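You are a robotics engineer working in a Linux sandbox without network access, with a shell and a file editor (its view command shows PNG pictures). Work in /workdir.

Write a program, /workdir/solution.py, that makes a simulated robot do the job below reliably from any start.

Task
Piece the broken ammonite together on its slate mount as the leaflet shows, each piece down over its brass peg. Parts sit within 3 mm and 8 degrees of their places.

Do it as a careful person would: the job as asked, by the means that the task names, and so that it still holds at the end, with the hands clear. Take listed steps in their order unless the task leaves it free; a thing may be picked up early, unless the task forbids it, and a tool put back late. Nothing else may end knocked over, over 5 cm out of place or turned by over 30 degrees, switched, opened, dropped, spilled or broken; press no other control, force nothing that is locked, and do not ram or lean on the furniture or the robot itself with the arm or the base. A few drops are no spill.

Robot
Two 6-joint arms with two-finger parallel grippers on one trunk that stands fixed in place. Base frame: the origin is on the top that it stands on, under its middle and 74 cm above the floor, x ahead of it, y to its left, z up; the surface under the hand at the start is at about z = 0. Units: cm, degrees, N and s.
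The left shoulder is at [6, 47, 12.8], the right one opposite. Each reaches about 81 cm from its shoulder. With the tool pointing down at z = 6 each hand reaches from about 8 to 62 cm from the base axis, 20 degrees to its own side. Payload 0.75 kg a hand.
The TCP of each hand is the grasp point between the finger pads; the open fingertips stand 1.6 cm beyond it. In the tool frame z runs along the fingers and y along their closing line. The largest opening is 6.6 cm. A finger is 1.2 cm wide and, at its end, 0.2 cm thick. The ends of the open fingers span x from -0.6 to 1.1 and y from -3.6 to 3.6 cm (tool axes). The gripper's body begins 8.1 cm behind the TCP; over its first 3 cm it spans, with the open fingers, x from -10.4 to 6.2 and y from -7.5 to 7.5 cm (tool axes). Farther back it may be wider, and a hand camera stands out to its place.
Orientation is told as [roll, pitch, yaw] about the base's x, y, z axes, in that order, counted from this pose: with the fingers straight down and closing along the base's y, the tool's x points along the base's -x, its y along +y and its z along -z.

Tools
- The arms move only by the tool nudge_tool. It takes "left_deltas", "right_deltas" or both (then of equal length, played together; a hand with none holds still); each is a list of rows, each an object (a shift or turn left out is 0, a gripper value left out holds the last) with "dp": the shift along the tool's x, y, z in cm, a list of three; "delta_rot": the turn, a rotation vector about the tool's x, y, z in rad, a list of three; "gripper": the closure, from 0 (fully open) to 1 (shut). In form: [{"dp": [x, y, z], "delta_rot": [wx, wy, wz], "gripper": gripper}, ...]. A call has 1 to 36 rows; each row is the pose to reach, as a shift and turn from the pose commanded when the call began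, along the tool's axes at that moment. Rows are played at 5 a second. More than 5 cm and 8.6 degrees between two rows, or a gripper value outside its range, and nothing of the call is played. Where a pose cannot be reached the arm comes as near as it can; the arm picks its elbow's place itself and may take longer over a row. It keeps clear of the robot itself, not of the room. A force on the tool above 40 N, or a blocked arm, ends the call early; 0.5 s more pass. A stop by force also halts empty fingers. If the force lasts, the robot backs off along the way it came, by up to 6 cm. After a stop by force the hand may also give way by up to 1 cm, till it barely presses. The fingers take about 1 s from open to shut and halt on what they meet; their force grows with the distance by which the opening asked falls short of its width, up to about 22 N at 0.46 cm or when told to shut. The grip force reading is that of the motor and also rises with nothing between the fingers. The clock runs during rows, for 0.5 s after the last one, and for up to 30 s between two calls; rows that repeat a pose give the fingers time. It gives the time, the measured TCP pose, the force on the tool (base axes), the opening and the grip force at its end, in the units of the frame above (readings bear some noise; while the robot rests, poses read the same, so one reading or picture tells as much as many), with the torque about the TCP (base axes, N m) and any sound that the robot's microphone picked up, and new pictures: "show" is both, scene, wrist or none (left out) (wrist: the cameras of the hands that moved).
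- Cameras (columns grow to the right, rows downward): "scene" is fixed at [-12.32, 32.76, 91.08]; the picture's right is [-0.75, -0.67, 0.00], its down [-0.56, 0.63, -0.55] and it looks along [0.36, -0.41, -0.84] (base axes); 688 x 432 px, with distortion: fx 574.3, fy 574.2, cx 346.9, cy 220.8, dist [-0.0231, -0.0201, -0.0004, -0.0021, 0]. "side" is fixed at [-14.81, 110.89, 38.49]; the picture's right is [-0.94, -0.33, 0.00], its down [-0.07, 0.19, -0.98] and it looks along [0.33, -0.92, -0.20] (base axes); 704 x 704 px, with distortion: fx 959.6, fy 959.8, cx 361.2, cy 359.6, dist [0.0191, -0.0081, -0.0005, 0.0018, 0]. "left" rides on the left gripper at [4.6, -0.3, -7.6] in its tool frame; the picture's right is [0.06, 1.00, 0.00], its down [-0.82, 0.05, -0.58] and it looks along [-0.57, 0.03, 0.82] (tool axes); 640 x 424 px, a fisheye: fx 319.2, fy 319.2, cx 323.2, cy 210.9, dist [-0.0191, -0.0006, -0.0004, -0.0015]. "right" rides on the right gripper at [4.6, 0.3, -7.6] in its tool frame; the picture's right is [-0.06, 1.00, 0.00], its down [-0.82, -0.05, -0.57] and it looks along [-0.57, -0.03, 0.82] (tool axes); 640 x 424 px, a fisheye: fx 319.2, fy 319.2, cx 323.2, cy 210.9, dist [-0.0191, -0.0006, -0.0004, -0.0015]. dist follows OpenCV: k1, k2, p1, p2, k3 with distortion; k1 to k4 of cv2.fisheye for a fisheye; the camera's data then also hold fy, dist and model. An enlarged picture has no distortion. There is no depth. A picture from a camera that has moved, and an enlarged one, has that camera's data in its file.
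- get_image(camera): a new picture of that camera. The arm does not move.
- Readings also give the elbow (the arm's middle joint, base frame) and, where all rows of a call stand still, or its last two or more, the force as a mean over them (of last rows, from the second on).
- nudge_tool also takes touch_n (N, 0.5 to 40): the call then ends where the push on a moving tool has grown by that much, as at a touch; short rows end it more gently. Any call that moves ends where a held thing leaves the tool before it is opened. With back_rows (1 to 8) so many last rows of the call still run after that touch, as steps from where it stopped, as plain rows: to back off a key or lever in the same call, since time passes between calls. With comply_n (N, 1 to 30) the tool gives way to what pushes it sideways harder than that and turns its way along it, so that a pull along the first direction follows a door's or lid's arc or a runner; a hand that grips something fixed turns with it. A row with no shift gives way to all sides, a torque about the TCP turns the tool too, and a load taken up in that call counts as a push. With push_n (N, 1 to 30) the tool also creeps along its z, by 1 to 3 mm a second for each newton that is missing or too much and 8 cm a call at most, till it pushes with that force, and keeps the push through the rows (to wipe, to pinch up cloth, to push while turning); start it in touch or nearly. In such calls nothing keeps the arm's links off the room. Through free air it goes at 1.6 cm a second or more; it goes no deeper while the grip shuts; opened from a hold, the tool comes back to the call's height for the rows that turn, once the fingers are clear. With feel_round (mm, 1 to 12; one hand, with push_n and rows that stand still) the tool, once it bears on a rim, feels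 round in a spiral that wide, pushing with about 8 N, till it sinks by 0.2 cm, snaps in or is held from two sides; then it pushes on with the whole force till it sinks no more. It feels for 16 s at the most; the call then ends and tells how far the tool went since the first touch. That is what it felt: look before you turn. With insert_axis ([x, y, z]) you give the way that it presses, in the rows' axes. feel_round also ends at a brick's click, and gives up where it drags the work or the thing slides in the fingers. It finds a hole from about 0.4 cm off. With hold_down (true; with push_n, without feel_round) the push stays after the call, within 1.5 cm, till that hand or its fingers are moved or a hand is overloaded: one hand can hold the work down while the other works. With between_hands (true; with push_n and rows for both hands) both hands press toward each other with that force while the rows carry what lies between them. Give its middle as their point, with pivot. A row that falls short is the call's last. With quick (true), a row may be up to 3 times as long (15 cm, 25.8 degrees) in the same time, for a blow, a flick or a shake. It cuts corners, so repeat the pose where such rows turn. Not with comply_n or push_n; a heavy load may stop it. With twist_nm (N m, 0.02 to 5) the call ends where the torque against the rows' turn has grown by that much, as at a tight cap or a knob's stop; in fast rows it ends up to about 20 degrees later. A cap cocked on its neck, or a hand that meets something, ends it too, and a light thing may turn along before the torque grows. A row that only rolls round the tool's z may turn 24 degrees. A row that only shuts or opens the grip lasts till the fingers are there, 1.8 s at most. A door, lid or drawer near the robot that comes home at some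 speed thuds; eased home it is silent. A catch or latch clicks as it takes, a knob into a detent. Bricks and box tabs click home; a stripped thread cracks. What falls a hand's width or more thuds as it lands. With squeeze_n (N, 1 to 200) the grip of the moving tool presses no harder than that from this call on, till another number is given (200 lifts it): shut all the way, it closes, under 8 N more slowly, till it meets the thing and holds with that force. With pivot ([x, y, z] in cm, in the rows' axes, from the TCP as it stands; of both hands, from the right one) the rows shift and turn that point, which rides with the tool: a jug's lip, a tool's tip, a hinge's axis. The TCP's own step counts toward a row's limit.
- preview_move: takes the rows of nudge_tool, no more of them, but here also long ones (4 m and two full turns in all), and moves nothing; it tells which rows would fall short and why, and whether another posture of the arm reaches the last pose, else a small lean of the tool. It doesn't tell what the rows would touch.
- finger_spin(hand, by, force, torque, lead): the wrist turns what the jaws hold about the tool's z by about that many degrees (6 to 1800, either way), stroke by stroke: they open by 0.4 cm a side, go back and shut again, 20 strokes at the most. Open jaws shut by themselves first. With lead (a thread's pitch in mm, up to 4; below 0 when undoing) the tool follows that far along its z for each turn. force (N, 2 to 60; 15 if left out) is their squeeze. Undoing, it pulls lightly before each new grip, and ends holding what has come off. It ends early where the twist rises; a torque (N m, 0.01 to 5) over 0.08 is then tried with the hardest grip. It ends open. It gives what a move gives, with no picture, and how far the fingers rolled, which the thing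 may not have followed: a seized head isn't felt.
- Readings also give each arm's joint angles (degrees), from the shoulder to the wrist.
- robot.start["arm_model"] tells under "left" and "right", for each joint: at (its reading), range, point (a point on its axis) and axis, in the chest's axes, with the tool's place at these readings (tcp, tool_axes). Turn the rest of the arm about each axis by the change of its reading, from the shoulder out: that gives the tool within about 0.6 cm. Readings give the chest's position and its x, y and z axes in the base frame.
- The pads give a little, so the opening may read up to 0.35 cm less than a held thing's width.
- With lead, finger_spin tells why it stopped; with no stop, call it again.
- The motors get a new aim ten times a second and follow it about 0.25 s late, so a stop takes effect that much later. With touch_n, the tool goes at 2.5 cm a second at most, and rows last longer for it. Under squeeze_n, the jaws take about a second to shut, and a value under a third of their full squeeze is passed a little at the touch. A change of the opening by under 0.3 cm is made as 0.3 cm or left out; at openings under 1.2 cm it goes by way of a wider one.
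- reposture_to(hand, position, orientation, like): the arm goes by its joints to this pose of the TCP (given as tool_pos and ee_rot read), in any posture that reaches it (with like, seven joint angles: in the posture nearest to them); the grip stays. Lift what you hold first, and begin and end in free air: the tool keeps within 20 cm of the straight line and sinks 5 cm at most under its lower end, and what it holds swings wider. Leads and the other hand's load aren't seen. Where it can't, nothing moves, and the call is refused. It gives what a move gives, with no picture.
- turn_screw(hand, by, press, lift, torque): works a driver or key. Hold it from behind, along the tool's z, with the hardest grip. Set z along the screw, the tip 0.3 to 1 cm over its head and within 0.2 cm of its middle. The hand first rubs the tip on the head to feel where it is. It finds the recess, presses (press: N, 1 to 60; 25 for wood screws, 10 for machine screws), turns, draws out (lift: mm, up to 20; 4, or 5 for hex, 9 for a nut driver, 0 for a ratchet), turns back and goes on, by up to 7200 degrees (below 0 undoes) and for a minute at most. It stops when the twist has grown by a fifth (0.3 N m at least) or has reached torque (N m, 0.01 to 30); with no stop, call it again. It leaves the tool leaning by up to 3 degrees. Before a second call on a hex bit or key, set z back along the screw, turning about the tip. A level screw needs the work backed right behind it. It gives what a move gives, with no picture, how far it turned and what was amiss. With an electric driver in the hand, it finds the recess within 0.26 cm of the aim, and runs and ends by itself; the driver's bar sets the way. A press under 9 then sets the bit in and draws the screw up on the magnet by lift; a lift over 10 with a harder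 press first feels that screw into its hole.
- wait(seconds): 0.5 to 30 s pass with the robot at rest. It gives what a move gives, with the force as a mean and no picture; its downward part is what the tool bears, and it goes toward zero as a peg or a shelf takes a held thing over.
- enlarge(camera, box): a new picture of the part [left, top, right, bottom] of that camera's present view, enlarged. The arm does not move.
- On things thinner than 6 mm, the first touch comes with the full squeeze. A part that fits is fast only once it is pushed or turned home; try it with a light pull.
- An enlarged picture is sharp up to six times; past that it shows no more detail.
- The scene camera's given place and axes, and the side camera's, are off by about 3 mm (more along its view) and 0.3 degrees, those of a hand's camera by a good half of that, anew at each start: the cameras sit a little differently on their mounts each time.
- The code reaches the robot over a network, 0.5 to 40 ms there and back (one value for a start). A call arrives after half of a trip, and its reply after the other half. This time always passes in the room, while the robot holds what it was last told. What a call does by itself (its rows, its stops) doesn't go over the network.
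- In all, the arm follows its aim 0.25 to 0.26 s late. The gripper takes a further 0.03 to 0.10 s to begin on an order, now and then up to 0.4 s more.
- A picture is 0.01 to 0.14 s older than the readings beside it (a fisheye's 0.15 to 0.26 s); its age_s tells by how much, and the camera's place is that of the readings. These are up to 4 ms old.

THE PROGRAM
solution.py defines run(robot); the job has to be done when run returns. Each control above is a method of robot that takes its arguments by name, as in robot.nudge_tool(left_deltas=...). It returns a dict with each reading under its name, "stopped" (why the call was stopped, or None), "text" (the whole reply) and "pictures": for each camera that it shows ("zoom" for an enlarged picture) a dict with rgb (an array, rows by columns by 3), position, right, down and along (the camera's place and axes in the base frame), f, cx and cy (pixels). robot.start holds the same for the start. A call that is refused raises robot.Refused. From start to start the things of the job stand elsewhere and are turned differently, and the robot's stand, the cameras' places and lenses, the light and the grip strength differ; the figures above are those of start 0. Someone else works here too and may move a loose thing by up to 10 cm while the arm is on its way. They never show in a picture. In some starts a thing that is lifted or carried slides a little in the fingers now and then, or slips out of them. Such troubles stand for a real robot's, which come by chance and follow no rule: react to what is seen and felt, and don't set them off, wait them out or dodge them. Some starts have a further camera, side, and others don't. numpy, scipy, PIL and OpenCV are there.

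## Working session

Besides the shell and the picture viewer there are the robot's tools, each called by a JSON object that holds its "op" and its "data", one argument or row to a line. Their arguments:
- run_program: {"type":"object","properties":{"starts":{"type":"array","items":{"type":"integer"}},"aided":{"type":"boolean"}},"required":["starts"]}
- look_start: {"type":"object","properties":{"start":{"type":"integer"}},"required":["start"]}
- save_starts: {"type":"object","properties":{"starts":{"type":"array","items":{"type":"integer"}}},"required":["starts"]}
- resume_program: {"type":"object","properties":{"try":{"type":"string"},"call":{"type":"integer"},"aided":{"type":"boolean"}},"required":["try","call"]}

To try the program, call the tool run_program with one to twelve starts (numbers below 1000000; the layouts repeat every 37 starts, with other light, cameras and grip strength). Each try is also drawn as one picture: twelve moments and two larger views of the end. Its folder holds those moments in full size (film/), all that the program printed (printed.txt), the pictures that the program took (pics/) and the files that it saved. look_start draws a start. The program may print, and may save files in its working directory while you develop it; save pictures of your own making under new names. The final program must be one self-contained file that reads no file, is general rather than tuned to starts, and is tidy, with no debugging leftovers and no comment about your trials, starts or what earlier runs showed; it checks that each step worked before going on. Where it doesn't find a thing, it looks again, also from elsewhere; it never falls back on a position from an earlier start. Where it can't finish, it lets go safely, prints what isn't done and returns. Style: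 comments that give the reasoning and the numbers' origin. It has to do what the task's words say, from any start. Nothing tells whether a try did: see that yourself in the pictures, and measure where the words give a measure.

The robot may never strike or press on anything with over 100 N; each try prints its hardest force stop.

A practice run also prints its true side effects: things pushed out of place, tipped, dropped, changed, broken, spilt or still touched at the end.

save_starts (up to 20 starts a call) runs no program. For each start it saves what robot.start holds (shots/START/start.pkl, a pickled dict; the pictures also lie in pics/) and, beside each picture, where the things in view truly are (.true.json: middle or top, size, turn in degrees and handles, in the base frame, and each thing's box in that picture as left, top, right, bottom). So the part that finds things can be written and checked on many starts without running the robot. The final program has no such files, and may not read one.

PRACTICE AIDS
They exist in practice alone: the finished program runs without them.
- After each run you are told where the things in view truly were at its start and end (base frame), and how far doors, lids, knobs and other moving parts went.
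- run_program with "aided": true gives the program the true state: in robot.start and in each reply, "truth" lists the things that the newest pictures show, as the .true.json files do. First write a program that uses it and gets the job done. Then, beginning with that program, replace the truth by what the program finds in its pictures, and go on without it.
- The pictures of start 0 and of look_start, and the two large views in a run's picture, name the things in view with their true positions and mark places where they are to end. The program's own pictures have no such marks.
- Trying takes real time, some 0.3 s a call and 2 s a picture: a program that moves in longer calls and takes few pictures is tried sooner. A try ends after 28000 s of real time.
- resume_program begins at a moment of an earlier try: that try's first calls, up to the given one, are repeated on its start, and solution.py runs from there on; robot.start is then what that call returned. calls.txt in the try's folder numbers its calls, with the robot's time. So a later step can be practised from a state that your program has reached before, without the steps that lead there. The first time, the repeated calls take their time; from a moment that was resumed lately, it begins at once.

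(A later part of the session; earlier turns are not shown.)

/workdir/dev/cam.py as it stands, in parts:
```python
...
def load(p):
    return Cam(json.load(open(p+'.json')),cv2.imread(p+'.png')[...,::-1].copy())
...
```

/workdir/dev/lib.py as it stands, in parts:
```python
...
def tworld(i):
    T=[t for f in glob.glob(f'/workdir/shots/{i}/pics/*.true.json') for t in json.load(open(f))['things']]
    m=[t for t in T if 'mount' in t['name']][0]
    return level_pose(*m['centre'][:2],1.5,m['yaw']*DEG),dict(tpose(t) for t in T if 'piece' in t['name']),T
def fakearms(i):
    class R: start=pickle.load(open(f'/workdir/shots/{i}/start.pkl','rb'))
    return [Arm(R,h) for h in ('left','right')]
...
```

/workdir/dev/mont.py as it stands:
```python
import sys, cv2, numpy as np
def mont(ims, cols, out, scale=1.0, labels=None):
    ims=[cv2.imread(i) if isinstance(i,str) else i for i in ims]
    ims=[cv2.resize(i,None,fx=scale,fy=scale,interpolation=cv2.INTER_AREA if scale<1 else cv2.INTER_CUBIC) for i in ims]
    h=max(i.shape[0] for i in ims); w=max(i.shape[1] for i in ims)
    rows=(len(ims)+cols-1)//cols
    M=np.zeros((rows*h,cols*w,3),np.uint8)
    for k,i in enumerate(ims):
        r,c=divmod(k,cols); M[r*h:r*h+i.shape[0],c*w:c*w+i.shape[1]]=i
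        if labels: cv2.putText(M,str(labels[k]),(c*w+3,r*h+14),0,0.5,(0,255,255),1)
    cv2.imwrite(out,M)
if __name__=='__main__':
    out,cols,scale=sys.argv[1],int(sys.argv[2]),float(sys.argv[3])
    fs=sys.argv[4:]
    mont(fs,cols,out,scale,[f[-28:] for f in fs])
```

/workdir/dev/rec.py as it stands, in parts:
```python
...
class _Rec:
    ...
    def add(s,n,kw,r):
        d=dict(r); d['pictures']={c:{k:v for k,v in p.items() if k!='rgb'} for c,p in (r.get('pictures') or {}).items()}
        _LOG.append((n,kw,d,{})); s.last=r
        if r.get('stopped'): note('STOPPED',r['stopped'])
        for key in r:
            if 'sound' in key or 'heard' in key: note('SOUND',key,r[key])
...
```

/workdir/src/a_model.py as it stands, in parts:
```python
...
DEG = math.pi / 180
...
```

```bash
cd /workdir; cat src/e_job.py
```

```text
# ------------------------------------------------------------------------------------- the job

# Where a hand goes to look the table over: ahead, and to its own side.  A view takes in about
# 20 by 45 cm.  The second round is made only for what the first has missed.
PIECE_LOOKOUTS = [[(14, 24), (25, 22), (36, 26), (37, 39), (24, 37)],
                  [(14, 42), (30, 56), (46, 40), (42, 20), (34, 4), (23, 2), (14, 8)]]
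MOUNT_LOOKOUTS = [(27, 5), (20, -6), (33, 12), (19, 18), (32, 30)]
# Calibration views of the mount, spread over each wrist joint's range: the tool's roll, its lean
# toward the shoulder and sideways (degrees), and its distance.
CALIBRATION_VIEWS = [(-130, 20, 0, 13), (-65, 10, 18, 11), (0, 30, 0, 16), (0, 5, 0, 9),
                     (65, 10, -18, 11), (130, 20, 0, 13)]
UNCALIBRATED = spread_of(3, [5, 5, 20])         # the readings' errors, from the robot's data sheet
LEVEL = spread_of([1, 1, 0.5], [0.1, 0.1, 15])
# Merits of a piece's fit: the right pose gives about 0.95, a look-alike 0.75 at the most.
SURE, LIKELY = 0.82, 0.62
# Offsets at which a piece is tried if it won't go down: the socket's catch is about 0.2 cm.
PEG_SEARCH = [(0, 0), (0, 0), (0.2, 0), (0, -0.2), (-0.15, 0), (0, 0.2), (0.25, -0.25)]
STEPS_PER_PIECE = 25


def levelled(pose, z=None):
    return level_pose(pose[0, 3], pose[1, 3], pose[2, 3] if z is None else z, yaw_of(pose))


def apart(k, one, other):
    """How far any point of piece k is moved between two poses."""
    return norm(apply(one, ROUGH[k]) - apply(other, ROUGH[k])).max()


class Job:
    def __init__(self, robot):
        self.robot = robot
        self.arms = [Arm(robot, "right"), Arm(robot, "left")]
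        self.arm = None         # the one at work; the other waits at its own side
        self.mount = None
        self.mount_in_doubt = False
        self.loose = {}         # piece -> where it was last seen
        self.seated = set()
        self.held = None        # the pose of the piece in the hand, in the tool frame
        self.failed = []        # the grips and rolls that have failed in a row

    @property
    def unseated(self):
        return [k for k in range(PIECES) if k not in self.seated]

    # ---- moving about

    def travel(self, goal, height=0.0):
        """Take the tool up, across at no less than `height`, and down to the goal."""
        height = max(height, CARRY_HEIGHT + FINGERTIP + 0.5)
        start, end = raised(self.arm.pose, height), raised(goal, height)
        # While it turns, the gripper's body keeps off the leaflet and the trunk as at both ends.
        far = max(overhang(start), overhang(end), 0 if self.mount is None else far_edge(self.mount))
        near = min(7, *(apply(pose, BODY)[:, 0].min() for pose in (start, end)))
        across = []
        for pose in self.arm.line(start, end, 3, 7.5 * DEG):
            ahead = max(0, near - apply(pose, BODY)[:, 0].min()) - max(0, overhang(pose) - far)
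            across.append(self.arm.drawn_in(shift(ahead) @ pose))
        self.arm.move(self.arm.drawn_in(start), *across, self.arm.drawn_in(goal))

    @staticmethod
    def waiting_pose(arm):
        return shift(arm.shoulder[0] + 27, arm.shoulder[1], 24) @ DOWN

    def use(self, arm):
        if self.arm not in (None, arm):
            self.travel(self.waiting_pose(self.arm))
        self.arm = arm

    def look_from(self, ahead, aside):
        self.travel(shift(ahead, aside * np.sign(self.arm.shoulder[1]), 22) @ DOWN)
        return self.arm.look()

    def look_at(self, point, roll, lean, sway, distance):
        """A view of a point; the tool leans farther toward the shoulder where it must to reach."""
        heading = math.atan2(*(point - self.arm.shoulder)[1::-1])
        for extra in range(30):
            pose = (level_pose(*point, heading) @ shift(-extra / 2) @ turn(y=-(lean + extra) * DEG)
                    @ turn(x=sway * DEG) @ DOWN @ turn(z=roll * DEG) @ shift(1, 0, -distance))
            if self.arm.reaches(pose):
                break
        self.travel(pose)
        return self.arm.look()

    # ---- finding things

    def search_mount(self, spread):
        for lookout in MOUNT_LOOKOUTS:
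            view = self.look_from(*lookout)
            fit = find_mount(view, self.seated, spread)
            if fit:
                return view, fit
        raise Setback("the mount's outlines are not to be seen")

    def calibrate(self):
        """Calibrate both arms on the mount.  The first also settles where the mount is."""
        for arm in self.arms:
            arm.errors = np.zeros(len(UNKNOWNS))
            arm.reposture(self.waiting_pose(arm))
        for arm in self.arms:
            self.use(arm)
            view, fit = self.search_mount(UNCALIBRATED)
            sightings, leeway = [(arm.joints, view.pose, fit)], 0.001
            if arm is self.arms[0]:
                self.mount, leeway = levelled(fit.pose, SLATE_TOP), 5
            self.mount, misfit = arm.calibrate(sightings, self.mount, leeway)
            for angles in CALIBRATION_VIEWS[::1 if arm.joints[5] < 0 else -1]:
                view = self.look_at(self.mount[:3, 3], *angles)
                fit = MountFit(view, self.mount, (), self.mount[:3, 3], spread_of(1, 3),
                               (12, 12, 8, 5, 3, 2))
                fit = fit if fit.good else find_mount(view, (), UNCALIBRATED)
                if fit:
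                    sightings.append((arm.joints, view.pose, fit))
                    self.mount, misfit = arm.calibrate(sightings, self.mount, leeway)
            note('calibrated', arm.side, len(sightings), misfit, self.mount[:2, 3], yaw_of(self.mount) / DEG, arm.errors / UNKNOWNS)  #DEV
            if len(sightings) < 5 or misfit > 7:
                raise Setback("the views of the mount do not agree")
        # The arms agree with each other only if the mount has stayed put all the while.
        self.use(self.arms[0])
        view = self.look_at(self.mount[:3, 3], 0, 15, 0, 14)
        fit = MountFit(view, self.mount, (), self.mount[:3, 3], spread_of(0.1, 0.3), (5, 3, 2))
        if not fit.good:
            raise Setback("the mount was moved meanwhile")

    def without_ammonite(self, view):
        view.hide(mount_bodies(self.mount, self.seated, pegs=False), 2)
        return view

    def candidates(self, view, kinds, attitudes):
        """What may be loose pieces in a view, as (merit, k, pose)."""
        found = []
        for k, pose in spot_pieces(view, kinds, attitudes, view.pose[:2, 3] + [12, 0], 20):
            pose, share = fit_piece([view], k, pose, spread_of(1, [8, 8, 15]))
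            # A piece looks like its neighbour in size seen from nearer, which would float or sink.
            on_slate = (abs((inv(self.mount) @ pose)[:2, 3]) < SLATE_HALF + 1).all()
            lowest = apply(pose, ROUGH[k])[..., 2].min()
            astray = max(-lowest, lowest - (SLATE_TOP if on_slate else BOARD_TOP))
            found.append((merit_of([view], k, pose, share) - 0.3 * max(0, astray - 0.4), k, pose))
        return found

    def survey(self, wanted, attitudes=UPRIGHT):
        """Look the table over with both hands until these pieces are found."""
        found, kinds = [], self.unseated if attitudes is UPRIGHT else wanted
        for lookouts in PIECE_LOOKOUTS:
            for arm in sorted(self.arms, key=lambda arm: arm is not self.arm):
                self.use(arm)
                for lookout in lookouts:
                    view = self.without_ammonite(self.look_from(*lookout))
                    found += self.candidates(view, kinds, attitudes)
                    merits = {}
                    for merit, k, pose in sorted(found, key=FIRST, reverse=True):
                        taken = any(norm((pose - self.loose[j])[:2, 3])
                                    < HALF_WIDTH[j] + HALF_WIDTH[k] - 0.3 for j in merits)
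                        if merit > LIKELY and k not in merits and not taken:
                            merits[k], self.loose[k] = merit, pose
                    note('survey', arm.side, lookout, *[f'{k}:{m:.2f}{self.loose[k][:3, 3]}' for k, m in sorted(merits.items())])  #DEV
                    if all(merits.get(k, 0) > SURE for k in wanted):
                        return

    def sight(self, k, views):
        """Find piece k in views from several sides, at its last place or round about."""
        views, last = [self.without_ammonite(view) for view in views], self.loose[k]
        merit, pose = locate(views, k, [(view, last) for view in views])
        for attitudes in (UPRIGHT, TUMBLED):
            if merit < SURE:
                guesses = [(view, guess) for view in views
                           for _, guess in spot_pieces(view, [k], attitudes, last[:2, 3], 14)]
                merit, pose = max((merit, pose), locate(views, k, guesses), key=FIRST)
        note('sight', k, float(merit), pose[:3, 3], 'tilt', tilt_of(pose) / DEG, 'moved', apart(k, pose, last))  #DEV
        if merit > LIKELY and tilt_of(pose) < 20 * DEG:     # a small tilt is mostly the fit's error
            flat, share = fit_piece(views, k, levelled(pose), LEVEL)
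            pose = flat if merit_of(views, k, flat, share) > merit - 0.06 else pose
        if merit > LIKELY:
            self.loose[k] = pose
        keep('held', k=k, pose=pose)  #DEV
        return merit > LIKELY

    def search(self, k):
        """Look down on the piece's last place from three sides, then the whole table over."""
        if k in self.loose:
            point = self.loose[k][:3, 3]
            rolls = (-110, 0, 110) if self.arm.joints[5] < 0 else (110, 0, -110)
            if self.sight(k, [self.look_at(point, roll, 10, 0, 17) for roll in rolls]):
                return
            del self.loose[k]
        self.survey([k], TUMBLED)

    def examine(self, k):
        """Plan the next step, and fix the piece's pose from two sides on the way down to it."""
        for _ in range(4):
            if k not in self.loose:
                raise Setback("it is nowhere to be seen")
            expected = self.loose[k]
            step = Planner(self.arms, self.mount, self.seated, self.loose, k, self.failed).plan()
            note('PLAN', k, step.action, step.arm.side, 'lean', 180 - tilt_of(expected @ step.tool) / DEG, 'opening', step.opening, step.place[:3, 3])  #DEV
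            self.use(step.arm)
            self.travel(shift(z=9) @ expected @ step.tool @ shift(0, 4))
            first = self.arm.look()
            self.arm.move(self.arm.drawn_in(shift(z=6) @ expected @ step.tool))
            if not self.sight(k, [first, self.arm.look()]):
                self.search(k)
            elif apart(k, self.loose[k], expected) < 1.5:
                return step
        raise Setback("its pose is not the same from one look to the next")

    def check_hold(self, k, among_others=False):
        """Update `held`, for the piece may have slid in the fingers.  Gives the view."""
        if self.arm.opening < HALF_WIDTH[k]:
            raise Setback("it is not in the fingers")
        view, tool = self.arm.look(), self.arm.pose
        if among_others:
            view.hide(mount_bodies(self.mount, self.seated), 4)
        pose, share = fit_piece([view], k, self.piece, spread_of(0.02, 0.2), (3, 2, 2))
        s0, expected = share, self.piece  #DEV
        # It may have been turned a little as the pads closed, or have swung or slid between them.
        guesses = [(0, spread_of(0.1, [0.3, 0.3, 3]))]
        guesses += [(pitch, spread_of(0.5, [2, 10, 5])) for pitch in (0, -15, 15, -30, 30)]
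        for pitch, spread in guesses:
            if share > 0.88:
                break
            guess = tool @ PAD @ turn(y=pitch * DEG) @ inv(PAD) @ self.held
            other, other_share = fit_piece([view], k, guess, spread, (20, 12, 7, 5, 3, 2, 2))
            if other_share > share + 0.06:
                pose, share = other, other_share
        note('in hand', self.arm.opening, to_twist(inv(expected) @ pose) / spread_of(1, 1), float(s0), float(share))  #DEV
        keep('held', k=k, pose=pose)  #DEV
        if share < 0.5:
            raise Setback("what the fingers hold does not look like it")
        self.held = inv(tool) @ pose
        view.hide([apply(pose, ROUGH[k])], 6)
        return view

    def sits(self, k, seat):
        view = self.arm.look()
        view.hide(mount_bodies(self.mount, self.seated), 3)
        pose, share = fit_piece([view], k, seat, spread_of(0.05, 0.3), (3, 3, 2, 2))
        note('sits', k, to_twist(inv(seat) @ pose) / spread_of(1, 1), float(share))  #DEV
        keep('sits', k=k, pose=pose, seat=seat)  #DEV
        return share > 0.7 and norm(pose[:3, 3] - seat[:3, 3]) < 0.3

    def inspect(self):
        """Strike off any seated piece in whose place the slate shows."""
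        view = self.look_at(self.mount[:3, 3], 0, 0, 0, 14)
        for k in sorted(self.seated):
            own = view.cover([apply(self.mount @ SEAT[k], ROUGH[k])]) & view.clear
            own = cv2.erode(own.astype(np.uint8), disc(3)) > 0
            own &= ~view.cover(mount_bodies(self.mount, self.seated - {k}))
            bare = (view.warm[own] < -0.9).sum()
            note('inspect', k, bare, own.sum())  #DEV
            if bare > 20 + 0.35 * own.sum():
                self.seated.remove(k)
                self.loose[k] = self.mount @ SEAT[k]

    # ---- handling a piece

    @property
    def piece(self):
        return self.arm.pose @ self.held

    def move_piece(self, *poses, **options):
        self.arm.move(*(pose @ inv(self.held) for pose in poses), **options)

    def carry_over(self, k, pose):
        lowest = apply(pose, ROUGH[k])[..., 2].min()
        tool = shift(z=max(0, CARRY_HEIGHT - lowest)) @ pose @ inv(self.held)
        self.travel(tool, tool[2, 3])

    def pick(self, k, step):
        arm, lying = self.arm, self.loose[k]
        tool = lying @ step.tool
        tips = apply(tool, np.array(fingers(step.opening))[:, 0])[..., 2].min()
        tool = tool @ shift(z=-max(0, apply(lying, ROUGH[k])[..., 2].min() + 0.3 - tips))
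        upward = np.cross(tool[:3, 1], np.cross([0, 0, 1], tool[:3, 1]))    # in the pads' plane
        arm.grip(step.opening)
        arm.move(shift(*upward * (HEIGHT[k] + 0.3)) @ tool)
        arm.move(tool, stride=1, free=False)
        note('at grasp', (inv(tool) @ arm.pose)[:3, 3], arm.opening)  #DEV
        if norm(arm.pose[:3, 3] - tool[:3, 3]) > 0.7 * HALF_WIDTH[k]:
            raise Setback("the fingers did not get down beside it")
        arm.grip(0)
        # The fingers centre the piece between them and leave it lying as it was otherwise.
        self.held = inv(arm.pose) @ lying
        self.held[1, 3] = inv(step.tool)[1, 3]
        self.check_hold(k)
        arm.move(shift(z=1.5) @ arm.pose, stride=0.8)

    def let_go(self, k):
        """Take the push off, open no wider than the next whorl allows, and rise."""
        self.arm.move(self.arm.pose, free=False)
        self.loose[k], self.held = self.piece, None
        self.arm.grip(self.arm.opening + 0.9 + 0.08 * k)
        self.arm.move(shift(z=HEIGHT[k] + 0.5) @ self.arm.pose, stride=0.8)
        self.travel(raised(self.arm.pose, CARRY_HEIGHT + 3))
        self.arm.grip(FULL_OPENING)

    def lay_down(self, k, place):
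        self.move_piece(shift(z=0.8) @ place, stride=2)
        self.move_piece(shift(z=-0.2) @ place, stride=0.4, free=False)
        self.let_go(k)

    def roll_over(self, k, step):
        """Roll the piece on to its next face, as one rolls a pencil under a fingertip.  Its top
        goes twice as far as its middle, and it falls by itself from half way on."""
        arm, lying = self.arm, self.loose[k]
        way = (step.place - lying)[:2, 3]
        pressed = shift(z=-0.5) @ lying @ step.tool     # the soft arm makes this a push of 1 to 5 N
        end = shift(*1.4 * way, -0.2 * HALF_WIDTH[k]) @ pressed
        arm.grip(0)
        arm.move(shift(z=1.3) @ pressed)
        arm.move(pressed, shift(*0.8 * way) @ pressed, end, stride=0.3, free=False)
        self.travel(raised(arm.pose, CARRY_HEIGHT + 7))
        arm.grip(FULL_OPENING)
        self.loose[k] = step.place
        self.search(k)
        note('ROLLED', tilt_of(lying) / DEG, tilt_of(self.loose.get(k, lying)) / DEG)  #DEV
        if angle_between(self.loose.get(k, lying), lying) < 45 * DEG:
            raise Setback("it did not roll over")

    def find_seat(self, k):
        """The seat's pose as this arm sees it.  The piece is held near it, at the places where most
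        of the outlines show beside it."""
        view = self.check_hold(k)
        camera = inv(self.piece) @ view.pose
        lines, seat = apply(self.mount, LINE_POINTS), self.mount @ SEAT[k]
        lookouts = []
        for along, across in itertools.product((0, -2, 2), (0, -3, 3, -5.5, 5.5)):
            pose = raised(seat @ shift(along, across))
            view.pose = pose @ camera
            free = view.clear & ~view.cover(mount_bodies(self.mount, self.seated), 3)
            showing = inside(free, view.project(lines)) & (norm(lines - seat[:3, 3]) < 12)
            if self.arm.reaches(pose @ inv(self.held)):
                lookouts.append((min(showing.sum(), 70) - math.hypot(along, across), pose))
        # Glare and shadow can blot out lines, so the later looks ask for less.
        for enough, (_, pose) in zip((0.75, 0.6, 0.5), sorted(lookouts, key=FIRST, reverse=True)):
            self.carry_over(k, pose)
            fit = MountFit(self.check_hold(k), self.mount, self.seated, seat[:3, 3],
                           spread_of([0.3, 0.3, 0.05], [0.15, 0.15, 0.7]))
            note('mount', fit.hits, fit.expected, to_twist(inv(seat) @ fit.pose @ SEAT[k]) / spread_of(1, 1))  #DEV
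            self.mount_in_doubt = fit.hits < 15 or fit.share < enough
            if not self.mount_in_doubt:
                self.mount = levelled(fit.pose, SLATE_TOP)
                return fit.pose @ SEAT[k]
        raise Setback("its seat is not to be seen where it was, or not within reach")

    def seat_piece(self, k):
        """Put the held piece down over its peg and let go."""
        arm, seat = self.arm, self.find_seat(k)
        for offset in PEG_SEARCH:
            # The piece comes down a little outward of its place, where the gap between the broken
            # faces is wider, and moves in just above the peg.
            over = seat @ shift(*offset, PEG_HEIGHT + 0.35)
            self.move_piece(over @ shift(0, -0.7, HEIGHT[k]), over @ shift(0, -0.7, 0.25), stride=1.5)
            self.check_hold(k, among_others=True)
            self.move_piece(over, stride=0.4)
            for good_enough in (0.06, 0.07, 0.09, 0.11, 0.13):
                error = (over - self.piece)[:3, 3]
                note('over', to_twist(inv(seat) @ self.piece) / spread_of(1, 1))  #DEV
                if norm(error[:2]) < good_enough:
                    break
                arm.trim(self.piece[:3, 3], error)
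            arm.move(shift(z=(seat - self.piece)[2, 3] - 0.35) @ arm.pose, stride=0.3, free=False)
            note('down', to_twist(inv(seat) @ self.piece) / spread_of(1, 1))  #DEV
            self.check_hold(k, among_others=True)
            if (self.piece - seat)[2, 3] < PEG_HEIGHT / 3:
                self.let_go(k)
                if not self.sits(k, seat):
                    raise Setback("it does not seem to sit in its outline")
                self.loose[k] = self.mount @ SEAT[k]
                return
            note('BLOCKED')  #DEV
            arm.move(shift(z=0.6) @ arm.pose, stride=0.4)
        raise Setback("it does not go down over its peg")

    # ---- the course of the job

    def advance(self, k):
        """Take one step with piece k."""
        if self.mount_in_doubt:
            self.mount_in_doubt = False
            self.mount = levelled(self.search_mount(LEVEL)[1].pose, SLATE_TOP)
            self.inspect()
            return
        step = self.examine(k)
        self.failed.append(step)    # until it has worked
        if step.action == "roll":
            self.roll_over(k, step)
        elif not self.is_home(k):
            self.pick(k, step)
        self.failed = []
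        if self.held is not None and step.action == "seat":
            self.seat_piece(k)
        elif self.held is not None:
            self.carry_over(k, step.place)
            self.check_hold(k)
            self.lay_down(k, step.place)

    def is_home(self, k):
        """Lying flat this near to its place, a piece can only be down over its peg."""
        return k in self.loose and apart(k, self.loose[k], self.mount @ SEAT[k]) < 0.4

    def free_hand(self, k):
        """After a setback: rise, put a piece that is still held back where it came from, and open."""
        arm = self.arm
        if self.held is not None and arm.opening < HALF_WIDTH[k]:
            self.loose[k], self.held = levelled(self.piece, SLATE_TOP), None    # it fell from here
        arm.move(arm.drawn_in(raised(arm.pose, CARRY_HEIGHT + 3)), stride=1.5)
        if self.held is not None:
            self.carry_over(k, self.loose[k])
            self.lay_down(k, self.loose[k])
        arm.grip(FULL_OPENING)

    def recover(self, k):
        self.free_hand(k)
        if len(self.failed) == 2:       # something else may have been put in the fingers' way
            self.survey([j for j in self.unseated if j != k])
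        self.search(k)

    def attempt(self, what, action, *arguments, times=1):
        for _ in range(times):
            try:
                action(*arguments)
                return True
            except (Setback, self.robot.Refused) as setback:
                note('SETBACK', what, setback)  #DEV
                print(f"{what}: {setback}")
        return False

    def work(self):
        if not self.attempt("calibration", self.calibrate, times=4):
            return
        self.attempt("survey", self.survey, self.unseated, times=2)
        steps = collections.Counter()
        while self.unseated and steps[self.unseated[0]] < STEPS_PER_PIECE:
            k = self.unseated[0]
            steps[k] += 1
            what = f"piece {k + 1}"
            if not (self.attempt(what, self.advance, k) or self.attempt(what, self.recover, k, times=4)):
                return
            if self.is_home(k):
                del self.loose[k]
                self.seated.add(k)
                self.failed = []
            if not self.unseated:
                self.attempt("last look", self.inspect, times=2)


def run(robot):
    job = Job(robot)
    job.work()
    job.attempt("withdrawing", job.use, None, times=3)
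    if job.unseated:
        print("Not done: pieces", [k + 1 for k in job.unseated], "(1 is the smallest) are not seated.")
    else:
        print("All nine pieces sit on their pegs.")
```

```bash
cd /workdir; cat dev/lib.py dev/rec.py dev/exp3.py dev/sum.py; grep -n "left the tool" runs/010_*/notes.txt
```

```text
import glob, json, pickle, sys, os, time
for _f in sorted(glob.glob('/workdir/src/[a-z]_*.py')): exec(compile(open(_f).read(),_f,'exec'))
from mont import mont
np.set_printoptions(precision=2,suppress=True,linewidth=190)
def loadv(p):
    p=p[:-4] if p.endswith('.png') else p
    d=json.load(open(p+'.json')); d['rgb']=cv2.imread(p+'.png')[...,::-1].copy()
    if 'dist' in d: d['dist']=np.array(d['dist'])
    return View(d)
def truth(i,cam='scene'): return json.load(open(f'/workdir/shots/{i}/pics/000_{cam}.true.json'))['things']
def bgr(v): return v.rgb[...,::-1].astype(np.uint8).copy()
def drawp(v,k,pose,size=400,pad=15):
    C=contour_samples(v,k,pose)[0]; A=v.project(apply(pose,SHAPE[k])).reshape(-1,2); lo=np.clip(A.min(0)-pad,0,[600,400]).astype(int); hi=np.maximum((A.max(0)+pad).astype(int),lo+20)
    f=size/(hi-lo).max(); im=cv2.resize(bgr(v)[lo[1]:hi[1],lo[0]:hi[0]],None,fx=f,fy=f,interpolation=cv2.INTER_CUBIC)
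    for a in C: cv2.circle(im,tuple(map(int,((a-lo+.5)*f).round())),1,(255,0,255),-1)
    return im
def runviews(d):
    """yield (index, View with the pose the program used, log extras)"""
    log=pickle.load(open(f'/workdir/runs/{d}/log.pkl','rb'))
    files=sorted(f for f in glob.glob(f'/workdir/runs/{d}/pics/*.png') if '/000_' not in f)
    files.sort(key=lambda f:int(os.path.basename(f).split('_')[0]))
    ent=[(i,l) for i,l in enumerate(log) if i and l[2]['pictures']]
    assert len(files)==len(ent),(len(files),len(ent))
    return log,{i:f for (i,l),f in zip(ent,files)}
def getview(log,files,i):
    v=loadv(files[i]); e=log[i][3]['view'][0]; v.pose=e['pose']; v.tool=e['tool']
    v.clear&=~v.cover([apply(e['tool'],r) for r in fingers(e['opening'])],6); return v
SZ=[4.5,5.0,5.6,6.2,6.9,7.6,8.5,9.4,10.4]
def tpose(t):
    k=int(np.argmin(abs(np.array(SZ)-max(t['size'])))); P=SHAPE[k].reshape(-1,3); c=(P.min(0)+P.max(0))/2
    return k,level_pose(*t['centre'],(t['yaw']+180)*DEG)@shift(*-c)
def tworld(i):
    T=[t for f in glob.glob(f'/workdir/shots/{i}/pics/*.true.json') for t in json.load(open(f))['things']]
    m=[t for t in T if 'mount' in t['name']][0]
    return level_pose(*m['centre'][:2],1.5,m['yaw']*DEG),dict(tpose(t) for t in T if 'piece' in t['name']),T
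def fakearms(i):
    class R: start=pickle.load(open(f'/workdir/shots/{i}/start.pkl','rb'))
    return [Arm(R,h) for h in ('left','right')]
def tagged(log,tag): return [(i,l[3][tag][0]) for i,l in enumerate(log) if tag in l[3]]
def truth_at(log,i):
    out={}
    for l in log[:i+1]:
        for t in l[2].get('truth') or []:
            if 'piece' in t['name']: k,p=tpose(t); out[k]=(p,t)
            if 'mount' in t['name']: out['mount']=level_pose(*t['centre'][:2],SLATE_TOP,t['yaw']*DEG)
    return out
def runmount(d):
    import re
    l=[x for x in open(f'/workdir/runs/{d}/notes.txt') if 'calibrated' in x][-1]
    m=re.search(r'\[\s*(-?[\d.]+)\s+(-?[\d.]+)\s*\] (-?[\d.]+)',l); return level_pose(float(m[1]),float(m[2]),SLATE_TOP,float(m[3])*DEG)
def fakejob(d):
    J=Job.__new__(Job); J.mount=runmount(d); J.seated=set(); J.loose={}; return J
def centre(k,pose):
    P=SHAPE[k].reshape(-1,3); return apply(pose,(P.min(0)+P.max(0))/2)

# ---- dev wrapper
import pickle as _pickle, time as _time, traceback as _tb
np.set_printoptions(precision=2,suppress=True,linewidth=190)
_LOG=[]; _TXT=[]
def note(*a):
    _TXT.append(f'[{len(_LOG)-1}] '+' '.join(f'{x:.2f}' if isinstance(x,float) else str(x) for x in a))
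def keep(name,**kw): _LOG[-1][3].setdefault(name,[]).append(kw)
class _Rec:
    def __init__(s,robot):
        s.robot=robot; s.start=robot.start; s.Refused=robot.Refused; s.last=robot.start; s.add('start',{},robot.start)
    def add(s,n,kw,r):
        d=dict(r); d['pictures']={c:{k:v for k,v in p.items() if k!='rgb'} for c,p in (r.get('pictures') or {}).items()}
        _LOG.append((n,kw,d,{})); s.last=r
        if r.get('stopped'): note('STOPPED',r['stopped'])
        for key in r:
            if 'sound' in key or 'heard' in key: note('SOUND',key,r[key])
    def __getattr__(s,n):
        def f(**kw):
            r=getattr(s.robot,n)(**kw); s.add(n,kw,r); return r
        return f
_look=Arm.look
def _look2(self,*a,**k):
    v=_look(self,*a,**k); keep('view',pose=v.pose,tool=self.pose,opening=self.opening,side=self.side,joints=self.joints,errors=self.errors); v.index=len(_LOG)-1; return v
Arm.look=_look2
_run=run
def run(robot):
    t=_time.process_time()
    try: _run(_Rec(robot))
    except BaseException: note(_tb.format_exc()); raise
    finally:
        _pickle.dump(_LOG,open('log.pkl','wb')); open('notes.txt','w').write('\n'.join(_TXT)+'\n')
        print('calls',len(_LOG),'pics',sum(len(l[2]['pictures']) for l in _LOG),'cpu',round(_time.process_time()-t))

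_carry=Job.carry_over; _dropped=set(); _rng=[]
def _carry2(self,k,pose):
    if not _rng: _rng.append(np.random.default_rng(int(self.robot.start['pictures']['left']['rgb'].sum())%100000))
    rng=_rng[0]
    if k not in _dropped:
        _dropped.add(k)
        f=rng.uniform(.3,1.05); p=self.piece.copy(); p[:2,3]+=f*(pose-p)[:2,3]
        _carry(self,k,shift(z=-3)@p); self.arm.grip(self.arm.opening+1.5); self.arm.grip(0)
        note('INJECTED DROP',k,p[:3,3]); raise Setback('injected drop')
    _carry(self,k,pose)
Job.carry_over=_carry2
from lib import *
for d in sys.argv[1:]:
  for p in sorted(glob.glob(f'/workdir/runs/{d}*')):
    print('=====',os.path.basename(p)); log=pickle.load(open(p+'/log.pkl','rb'))
    for l in open(p+'/notes.txt'):
        if any(w in l for w in ('SETBACK','ROLLED','BLOCKED','STOPPED','Error','SOUND')): print(l.strip()[:150])
    T=truth_at(log,len(log))
    if 'mount' in T:
        M=T.pop('mount'); print('final',*['%d:%.2f/%d'%(k,norm(centre(k,M@SEAT[k])-T[k][1]['centre']),T[k][1]['tilt']) for k in sorted(T)])
runs/010_start113/notes.txt:104:[321] STOPPED stopped in row 4 (left hand): the held thing left the tool; the commanded pose is now the measured one
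runs/010_start113/notes.txt:105:[321] SETBACK piece 1 the left arm was stopped: stopped in row 4 (left hand): the held thing left the tool; the commanded pose is now the measured one
runs/010_start115/notes.txt:23:[84] STOPPED stopped in row 5 (left hand): the held thing left the tool; the commanded pose is now the measured one
runs/010_start115/notes.txt:24:[84] SETBACK piece 1 the left arm was stopped: stopped in row 5 (left hand): the held thing left the tool; the commanded pose is now the measured one
runs/010_start115/notes.txt:74:[231] STOPPED stopped in row 4 (left hand): the held thing left the tool; the commanded pose is now the measured one
runs/010_start115/notes.txt:75:[231] SETBACK piece 1 the left arm was stopped: stopped in row 4 (left hand): the held thing left the tool; the commanded pose is now the measured one
runs/010_start115/notes.txt:85:[259] STOPPED stopped in row 4 (left hand): the held thing left the tool; the commanded pose is now the measured one
runs/010_start115/notes.txt:86:[259] SETBACK piece 1 the left arm was stopped: stopped in row 4 (left hand): the held thing left the tool; the commanded pose is now the measured one
runs/010_start115/notes.txt:171:[516] STOPPED stopped in row 4 (left hand): the held thing left the tool; the commanded pose is now the measured one
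runs/010_start115/notes.txt:172:[516] SETBACK piece 1 the left arm was stopped: stopped in row 4 (left hand): the held thing left the tool; the commanded pose is now the measured one
```

```bash
cd /workdir; sed -n 1,80p runs/010_start115/notes.txt | cut -c1-220; ls runs/010_start115
```

```text
[16] calibrated right 7 1.61 [32.42  5.6 ] -86.18 [-0.   -0.46  0.11  0.89  0.   -0.32  0.38  0.07 -0.01  0.    0.   -0.18  0.8   0.59  0.   -0.72 -0.64  0.26 -0.19  1.08  0.82]
[32] calibrated left 7 1.85 [32.42  5.6 ] -86.18 [ 0.61 -0.27  0.12 -0.22 -0.16 -0.2   0.22  0.15 -0.1  -1.09  0.31  0.11 -0.69  1.02  0.1  -0.92 -0.66  0.63 -0.6  -0.09  0.03]
[37] survey right (14, 24) 2:0.97[ 26.04 -28.25   0.83] 4:1.00[ 33.24 -27.94   1.05] 5:1.00[ 12.1  -16.23   0.35]
[39] survey right (25, 22) 0:0.70[ 41.21 -30.94   1.59] 2:0.97[ 26.04 -28.23   1.12] 4:1.00[ 33.24 -27.94   1.05] 5:1.00[ 12.1  -16.23   0.35] 8:0.95[ 43.85 -28.31   1.18]
[41] survey right (36, 26) 0:0.70[ 41.21 -30.94   1.59] 2:0.97[ 26.04 -28.23   1.12] 4:1.00[ 33.24 -27.94   1.05] 5:1.00[ 12.1  -16.23   0.35] 8:0.98[ 43.91 -28.18   1.24]
[43] survey right (37, 39) 0:0.70[ 41.21 -30.94   1.59] 2:0.97[ 26.04 -28.23   1.12] 4:1.00[ 33.24 -27.94   1.05] 5:1.00[ 12.1  -16.23   0.35] 8:0.98[ 43.91 -28.18   1.24]
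[45] survey right (24, 37) 0:0.70[ 41.21 -30.94   1.59] 2:0.97[ 26.04 -28.23   1.12] 4:1.00[ 33.24 -27.94   1.05] 5:1.00[ 12.1  -16.23   0.35] 8:1.00[ 43.93 -28.34   1.16]
[48] survey left (14, 24) 0:0.96[33.15 27.62  1.03] 2:0.97[ 26.04 -28.23   1.12] 3:1.00[40.61 26.23  0.94] 4:1.00[ 33.24 -27.94   1.05] 5:1.00[ 12.1  -16.23   0.35] 6:1.00[24.86 27.94  1.1 ] 7:0.87[34.98 38.67  0.96] 8:1
[50] survey left (25, 22) 0:0.96[33.15 27.62  1.03] 1:0.95[23.8  38.23  0.55] 2:0.97[ 26.04 -28.23   1.12] 3:1.00[40.61 26.23  0.94] 4:1.00[ 33.24 -27.94   1.05] 5:1.00[ 12.1  -16.23   0.35] 6:1.00[24.86 27.94  1.1 ] 7:0
[50] PLAN 0 seat left lean 4.01 opening 4.12 [29.7   8.26  1.6 ]
[54] sight 0 0.93 [33.25 27.64  0.76] tilt 1.09 moved 0.42
[57] at grasp [-0.04 -0.01  0.  ] 4.10
[59] in hand 2.05 [-0.02 -0.09  0.09  0.06  0.12 -1.44] 0.81 0.96
[61] in hand 2.05 [-0.    0.    0.    0.01  0.05  0.05] 0.97 0.97
[64] INJECTED DROP 0 [32.16 21.13  2.23]
[64] SETBACK piece 1 injected drop
[72] sight 0 1.00 [31.96 21.46  0.88] tilt 24.16 moved 1.73
[72] PLAN 0 seat left lean 16.76 opening 4.12 [29.7   8.26  1.6 ]
[76] sight 0 0.94 [31.96 21.44  0.84] tilt 24.56 moved 0.08
[79] at grasp [0.08 0.11 0.04] 4.10
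[81] in hand 2.10 [-0.03 -0.08 -0.02  0.01  0.46 -2.48] 0.59 0.96
[83] in hand 2.10 [-0.    0.   -0.01 -0.01  0.17 -0.05] 0.98 0.98
[84] STOPPED stopped in row 5 (left hand): the held thing left the tool; the commanded pose is now the measured one
[84] SETBACK piece 1 the left arm was stopped: stopped in row 5 (left hand): the held thing left the tool; the commanded pose is now the measured one
[92] sight 0 0.99 [30.61 20.58  2.8 ] tilt 138.34 moved 5.51
[92] PLAN 0 shift left lean 28.47 opening 4.12 [39.01 -2.98  3.65]
[97] sight 0 0.96 [30.58 20.59  2.67] tilt 137.86 moved 0.18
[100] at grasp [-0.08  0.1  -0.16] 4.10
[102] in hand 2.08 [-0.08 -0.04 -0.17  0.09 -0.17  0.02] 0.66 0.82
[106] in hand 2.08 [-0.    0.01  0.02  0.01 -0.05 -0.12] 0.88 0.88
[113] PLAN 0 roll right lean 0.00 opening 0 [41.02 -3.15  3.85]
[118] sight 0 0.99 [38.57 -3.15  3.62] tilt 173.68 moved 0.49
[129] sight 0 0.58 [52.26  4.56  4.27] tilt 155.51 moved 14.52
[131] survey right (14, 24) 0:0.72[ 13.55 -19.23   3.01]
[133] survey right (25, 22) 0:0.74[ 33.   -29.07   3.84]
[135] survey right (36, 26) 0:0.74[ 33.   -29.07   3.84]
[137] survey right (37, 39) 0:0.78[ 31.87 -29.97   2.96]
[139] survey right (24, 37) 0:0.78[ 31.87 -29.97   2.96]
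[142] survey left (14, 24) 0:0.78[ 31.87 -29.97   2.96]
[144] survey left (25, 22) 0:0.89[23.43 38.07  2.6 ]
[144] ROLLED 173.68 61.98
[144] PLAN 0 shift left lean 32.08 opening 4.12 [32.12 -3.44  2.98]
[148] sight 0 0.64 [23.72 38.35  1.35] tilt 15.18 moved 2.22
[148] PLAN 0 seat left lean 13.34 opening 4.12 [29.7   8.26  1.6 ]
[152] sight 0 0.66 [23.66 38.06  3.  ] tilt 167.65 moved 5.05
[152] PLAN 0 shift left lean 18.58 opening 4.12 [39.01 -2.98  3.65]
[156] sight 0 0.64 [23.61 37.95  2.23] tilt 4.13 moved 5.57
[156] PLAN 0 seat left lean 0.02 opening 4.12 [29.7   8.26  1.6 ]
[161] sight 0 0.67 [23.59 38.3   1.39] tilt 23.88 moved 1.67
[161] SETBACK piece 1 its pose is not the same from one look to the next
[169] sight 0 0.78 [23.63 38.41  1.29] tilt 26.80 moved 0.38
[169] PLAN 0 seat left lean 26.80 opening 4.12 [29.7   8.26  1.6 ]
[174] sight 0 0.60 [23.54 38.72  1.51] tilt 61.28 moved 1.23
[180] sight 0 0.80 [23.64 38.41  1.29] tilt 26.78 moved 0.02
[180] PLAN 0 seat left lean 26.78 opening 4.12 [29.7   8.26  1.6 ]
[185] sight 0 0.60 [23.58 38.77  1.53] tilt 64.17 moved 1.22
[191] sight 0 0.77 [23.63 38.41  1.23] tilt 26.86 moved 0.09
[191] PLAN 0 seat left lean 26.86 opening 4.12 [29.7   8.26  1.6 ]
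[196] sight 0 0.67 [24.37 38.1   2.18] tilt 4.07 moved 1.72
[196] PLAN 0 seat left lean 4.07 opening 4.12 [29.7   8.26  1.6 ]
[200] sight 0 0.65 [23.56 38.4   1.34] tilt 30.54 moved 1.78
[200] SETBACK piece 1 its pose is not the same from one look to the next
[208] sight 0 0.74 [23.65 38.41  1.28] tilt 26.42 moved 0.21
[208] PLAN 0 seat left lean 26.42 opening 4.12 [29.7   8.26  1.6 ]
[213] sight 0 0.67 [24.36 38.11  2.18] tilt 5.09 moved 1.62
[213] PLAN 0 seat left lean 5.09 opening 4.12 [29.7   8.26  1.6 ]
[217] sight 0 0.70 [23.59 38.33  1.38] tilt 26.45 moved 1.65
[217] PLAN 0 seat left lean 26.45 opening 4.12 [29.7   8.26  1.6 ]
[221] sight 0 0.67 [24.41 38.18  2.18] tilt 5.65 moved 1.66
[221] PLAN 0 seat left lean 5.65 opening 4.12 [29.7   8.26  1.6 ]
[225] sight 0 0.68 [23.65 38.31  1.52] tilt 21.84 moved 1.40
[228] at grasp [ 0.01 -0.04 -0.05] 4.08
[230] in hand 2.08 [-0.47  0.22  0.3  10.2   0.85  0.14] 0.18 0.69
[231] STOPPED stopped in row 4 (left hand): the held thing left the tool; the commanded pose is now the measured one
[231] SETBACK piece 1 the left arm was stopped: stopped in row 4 (left hand): the held thing left the tool; the commanded pose is now the measured one
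[239] sight 0 0.78 [23.32 38.91  1.23] tilt 27.48 moved 1.47
[239] PLAN 0 seat left lean 28.47 opening 4.12 [29.7   8.26  1.6 ]
[243] sight 0 0.61 [23.31 38.91  1.32] tilt 24.58 moved 0.23
[249] sight 0 0.74 [23.33 38.93  1.35] tilt 25.67 moved 0.23
[249] PLAN 0 seat left lean 27.22 opening 4.12 [29.7   8.26  1.6 ]
calls.txt
film
film.png
log.pkl
notes.txt
pics
printed.txt
solution.py
```

```bash
cd /workdir/dev; cat > t19.py <<'E'
from lib import *
for d,idx in (('010_start115',(82,83,84,85,230,231,232,258,259,515,516)),('010_start113',(318,319,320,321,322))):
    log=pickle.load(open(f'/workdir/runs/{d}/log.pkl','rb'))
    for i in idx:
        n,kw,r,e=log[i]; s='left'
        rows=kw.get('left_deltas') or []
        print(d,i,n,len(rows),r.get('time_s'),r.get(s+'_tool_pos'),r.get(s+'_ee_rot'),r.get(s+'_grip_width'),r.get(s+'_finger_force'),r.get(s+'_wrist_force'))
        if r.get('stopped'):
            for row in rows[:6]: print('     ',np.array(row['dp']),np.array(row['delta_rot'])/DEG)
            print([l for l in r['text'].split('\n') if 'sound' in l or 'hear' in l])
E
python t19.py; sed -n 95,110p ../runs/010_start113/notes.txt | cut -c1-200
```

```text
010_start115 82 nudge_tool 5 173.2 [33.46, 20.08, 3.88] [7.4, 16.8, -76.3] 2.1 19.6 [0.0, 2.1, -4.1]
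010_start115 83 get_image 0 None None None None None None
010_start115 84 nudge_tool 34 175.2 [33.25, 19.3, 9.13] [7.4, 15.3, -67.3] 0.0 11.6 [-1.0, 1.2, -0.1]
      [ 0.75  0.31 -2.43] [ 0.01  0.02 -0.07]
      [ 1.5   0.63 -4.86] [ 0.02  0.03 -0.14]
      [ 1.28  0.42 -3.71] [ 0.72  1.59 -0.01]
      [ 0.8   0.2  -3.86] [ 2.6   1.34 -6.15]
      [ 0.33 -0.02 -4.01] [  4.37   1.06 -12.32]
      [-0.15 -0.24 -4.16] [  6.02   0.77 -18.53]
[]
010_start115 85 nudge_tool 4 176.6 [33.37, 19.19, 10.63] [8.0, 14.1, -67.5] 0.0 11.4 [-0.6, 1.0, -4.6]
010_start115 230 get_image 0 None None None None None None
010_start115 231 nudge_tool 5 669.2 [25.68, 37.13, 5.22] [-22.3, -3.6, -144.1] 0.0 13.2 [-1.3, 0.7, -0.6]
      [ 0.21  0.3  -0.99] [-1.57  0.6   0.04]
      [ 0.16 -0.01 -1.68] [-1.57  0.61  0.01]
      [ 0.1  -0.33 -2.37] [-1.57  0.61 -0.02]
      [ 0.1  -0.33 -2.37] [-1.57  0.61 -0.02]
      [ 0.1  -0.33 -2.37] [-1.57  0.61 -0.02]
[]
010_start115 232 nudge_tool 6 670.9 [25.66, 37.22, 9.76] [-23.1, -3.6, -143.8] 0.0 12.8 [0.3, 0.0, -3.2]
010_start115 258 get_image 0 None None None None None None
010_start115 259 nudge_tool 8 778.8 [25.34, 37.66, 6.45] [23.7, -8.9, 33.9] 0.0 14.2 [-0.4, 1.5, -0.1]
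      [-0.19 -0.24 -0.65] [ 1.21 -0.19 -0.19]
      [-0.38  0.28 -1.76] [ 1.2  -0.19 -0.23]
      [-0.57  0.79 -2.88] [ 1.19 -0.19 -0.27]
      [-0.76  1.3  -3.99] [ 1.18 -0.19 -0.31]
      [-0.95  1.81 -5.1 ] [ 1.17 -0.19 -0.35]
      [-1.13  2.32 -6.21] [ 1.16 -0.18 -0.38]
[]
010_start115 515 get_image 0 None None None None None None
010_start115 516 nudge_tool 5 1879.1 [25.22, 37.6, 5.32] [-22.3, -2.9, -157.2] 0.0 11.9 [-0.7, 1.0, 1.1]
      [ 0.3   0.32 -0.95] [-1.37  0.73 -0.41]
      [ 0.25  0.02 -1.64] [-1.37  0.73 -0.43]
      [ 0.2  -0.28 -2.33] [-1.37  0.73 -0.45]
      [ 0.2  -0.28 -2.33] [-1.37  0.73 -0.45]
      [ 0.2  -0.28 -2.33] [-1.37  0.73 -0.45]
[]
010_start113 318 nudge_tool 10 828.7 [29.05, -0.63, 5.43] [-26.9, -3.7, -115.6] 2.04 32.2 [-1.7, 0.8, 1.0]
010_start113 319 get_image 0 None None None None None None
010_start113 320 nudge_tool 10 831.2 [29.24, -0.59, 5.01] [-27.3, -4.1, -115.5] 2.04 31.7 [4.0, -6.1, 10.0]
010_start113 321 nudge_tool 4 832.6 [30.3, -1.91, 5.84] [-22.2, -6.5, -113.8] 0.0 19.6 [-2.8, 5.7, 0.6]
      [ 0.06  0.05 -0.  ] [-0.13  0.17 -0.12]
      [-0.86  1.98 -0.1 ] [-5.63 -2.5  -0.68]
      [-0.86  1.98 -0.1 ] [-5.63 -2.5  -0.68]
      [-0.86  1.98 -0.1 ] [-5.63 -2.5  -0.68]
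[]
010_start113 322 nudge_tool 7 834.5 [29.0, 0.35, 11.33] [-21.9, -7.1, -113.4] 0.0 19.5 [8.7, -14.2, 2.7]
[304] PLAN 0 seat left lean 11.75 opening 4.12 [30.96 -2.08  1.6 ]
[308] sight 0 0.68 [31.06 27.9   1.22] tilt 25.50 moved 1.16
[311] at grasp [ 0.05 -0.   -0.16] 4.11
[313] in hand 2.18 [-0.5   0.19  0.73 10.98  2.91  0.06] 0.29 0.74
[315] in hand 2.04 [ 0.04  0.09 -0.22  6.94 -1.71 -0.04] 0.47 0.79
[317] in hand 2.04 [ 0.09  0.15 -0.01  7.38 -3.78  1.89] 0.77 0.91
[317] mount 132 132 [-0.02  0.01  0.01  0.06  0.07 -0.04]
[319] in hand 2.04 [-0.    0.   -0.    0.06  0.07  0.09] 0.96 0.96
[320] over [-1.32 -1.73  0.98  0.12 -0.23 -0.27]
[321] STOPPED stopped in row 4 (left hand): the held thing left the tool; the commanded pose is now the measured one
[321] SETBACK piece 1 the left arm was stopped: stopped in row 4 (left hand): the held thing left the tool; the commanded pose is now the measured one
[324] SOUND heard thud
[329] sight 0 0.78 [28.81 -1.2   2.08] tilt 29.50 moved 2.33
[329] PLAN 0 seat right lean 29.40 opening 2.92 [30.97 -2.07  1.6 ]
[334] sight 0 0.76 [40.46 11.06  4.56] tilt 2.24 moved 17.43
[334] PLAN 0 seat left lean 0.04 opening 4.12 [30.97 -2.07  1.6 ]
```

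```bash
cd /workdir/dev
cat > t20.py <<'E'
from lib import *
a=fakearms(0)[0]; print(a.links,a.shoulder)
import collections
S=collections.defaultdict(list)
for i in range(37):
    M,P,T=tworld(i); seen=set()
    for t in T:
        if 'piece' not in t['name'] and t['name'] not in seen:
            seen.add(t['name']); S[t['name']].append((i,t))
for n,l in S.items():
    print(n,len(l),l[0][1].get('size'),[np.round(t.get('centre',t.get('top')),0).tolist() for i,t in l[:10]])
print(pickle.load(open('/workdir/shots/0/start.pkl','rb'))['arm_model']['left']['range'])
E
python t20.py
```

```text
[30.59 30.   19.97] [ 5.99 47.01 12.78]
slate mount 37 [27.0, 24.0, 3.5] [[32.0, -6.0, 2.0], [32.0, -6.0, 2.0], [33.0, -5.0, 2.0], [34.0, -5.0, 2.0], [34.0, 5.0, 2.0], [32.0, -1.0, 2.0], [30.0, -2.0, 2.0], [32.0, -6.0, 2.0], [25.0, 4.0, 2.0], [30.0, -7.0, 2.0]]
fossil board 37 [22.0, 26.0, 0.8] [[34.0, 22.0, 0.0], [34.0, 22.0, 0.0], [34.0, 22.0, 0.0], [34.0, 22.0, 0.0], [33.0, 32.0, 0.0], [34.0, -28.0, 0.0], [33.0, 26.0, 0.0], [33.0, 23.0, 0.0], [34.0, -24.0, 0.0], [34.0, 22.0, 0.0]]
ammonite leaflet 36 [42.0, 19.3, 26.5] [[62.0, -7.0, 13.0], [60.0, -2.0, 13.0], [62.0, -3.0, 13.0], [62.0, 1.0, 13.0], [60.0, 8.0, 13.0], [60.0, -1.0, 13.0], [60.0, -0.0, 13.0], [60.0, -3.0, 13.0], [62.0, 6.0, 13.0], [59.0, -10.0, 13.0]]
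duster 3 None [[30.0, -50.0, 2.0], [30.0, -50.0, 2.0], [30.0, -45.0, 2.0]]
[[-175.0, 175.0], [-104.0, 70.0], [0.0, 0.0], [2.0, 178.0], [-175.0, 175.0], [-105.0, 126.0], [-175.0, 175.0]]
```

View /workdir/start0/pics/000_scene.png

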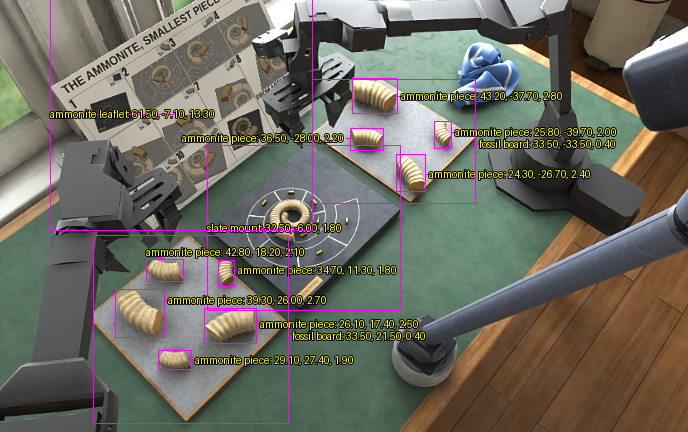

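```bash
cd /workdir/dev; python mont.py v/a.png 4 0.6 ../runs/010_start11{2,3,4,5}/pics/000_scene.png ../runs/009_start10{0,1,2,3,4,5,6,7}/pics/000_scene.png ../shots/{8,13,16,21}/pics/000_scene.png
```

```text
(no output)
```

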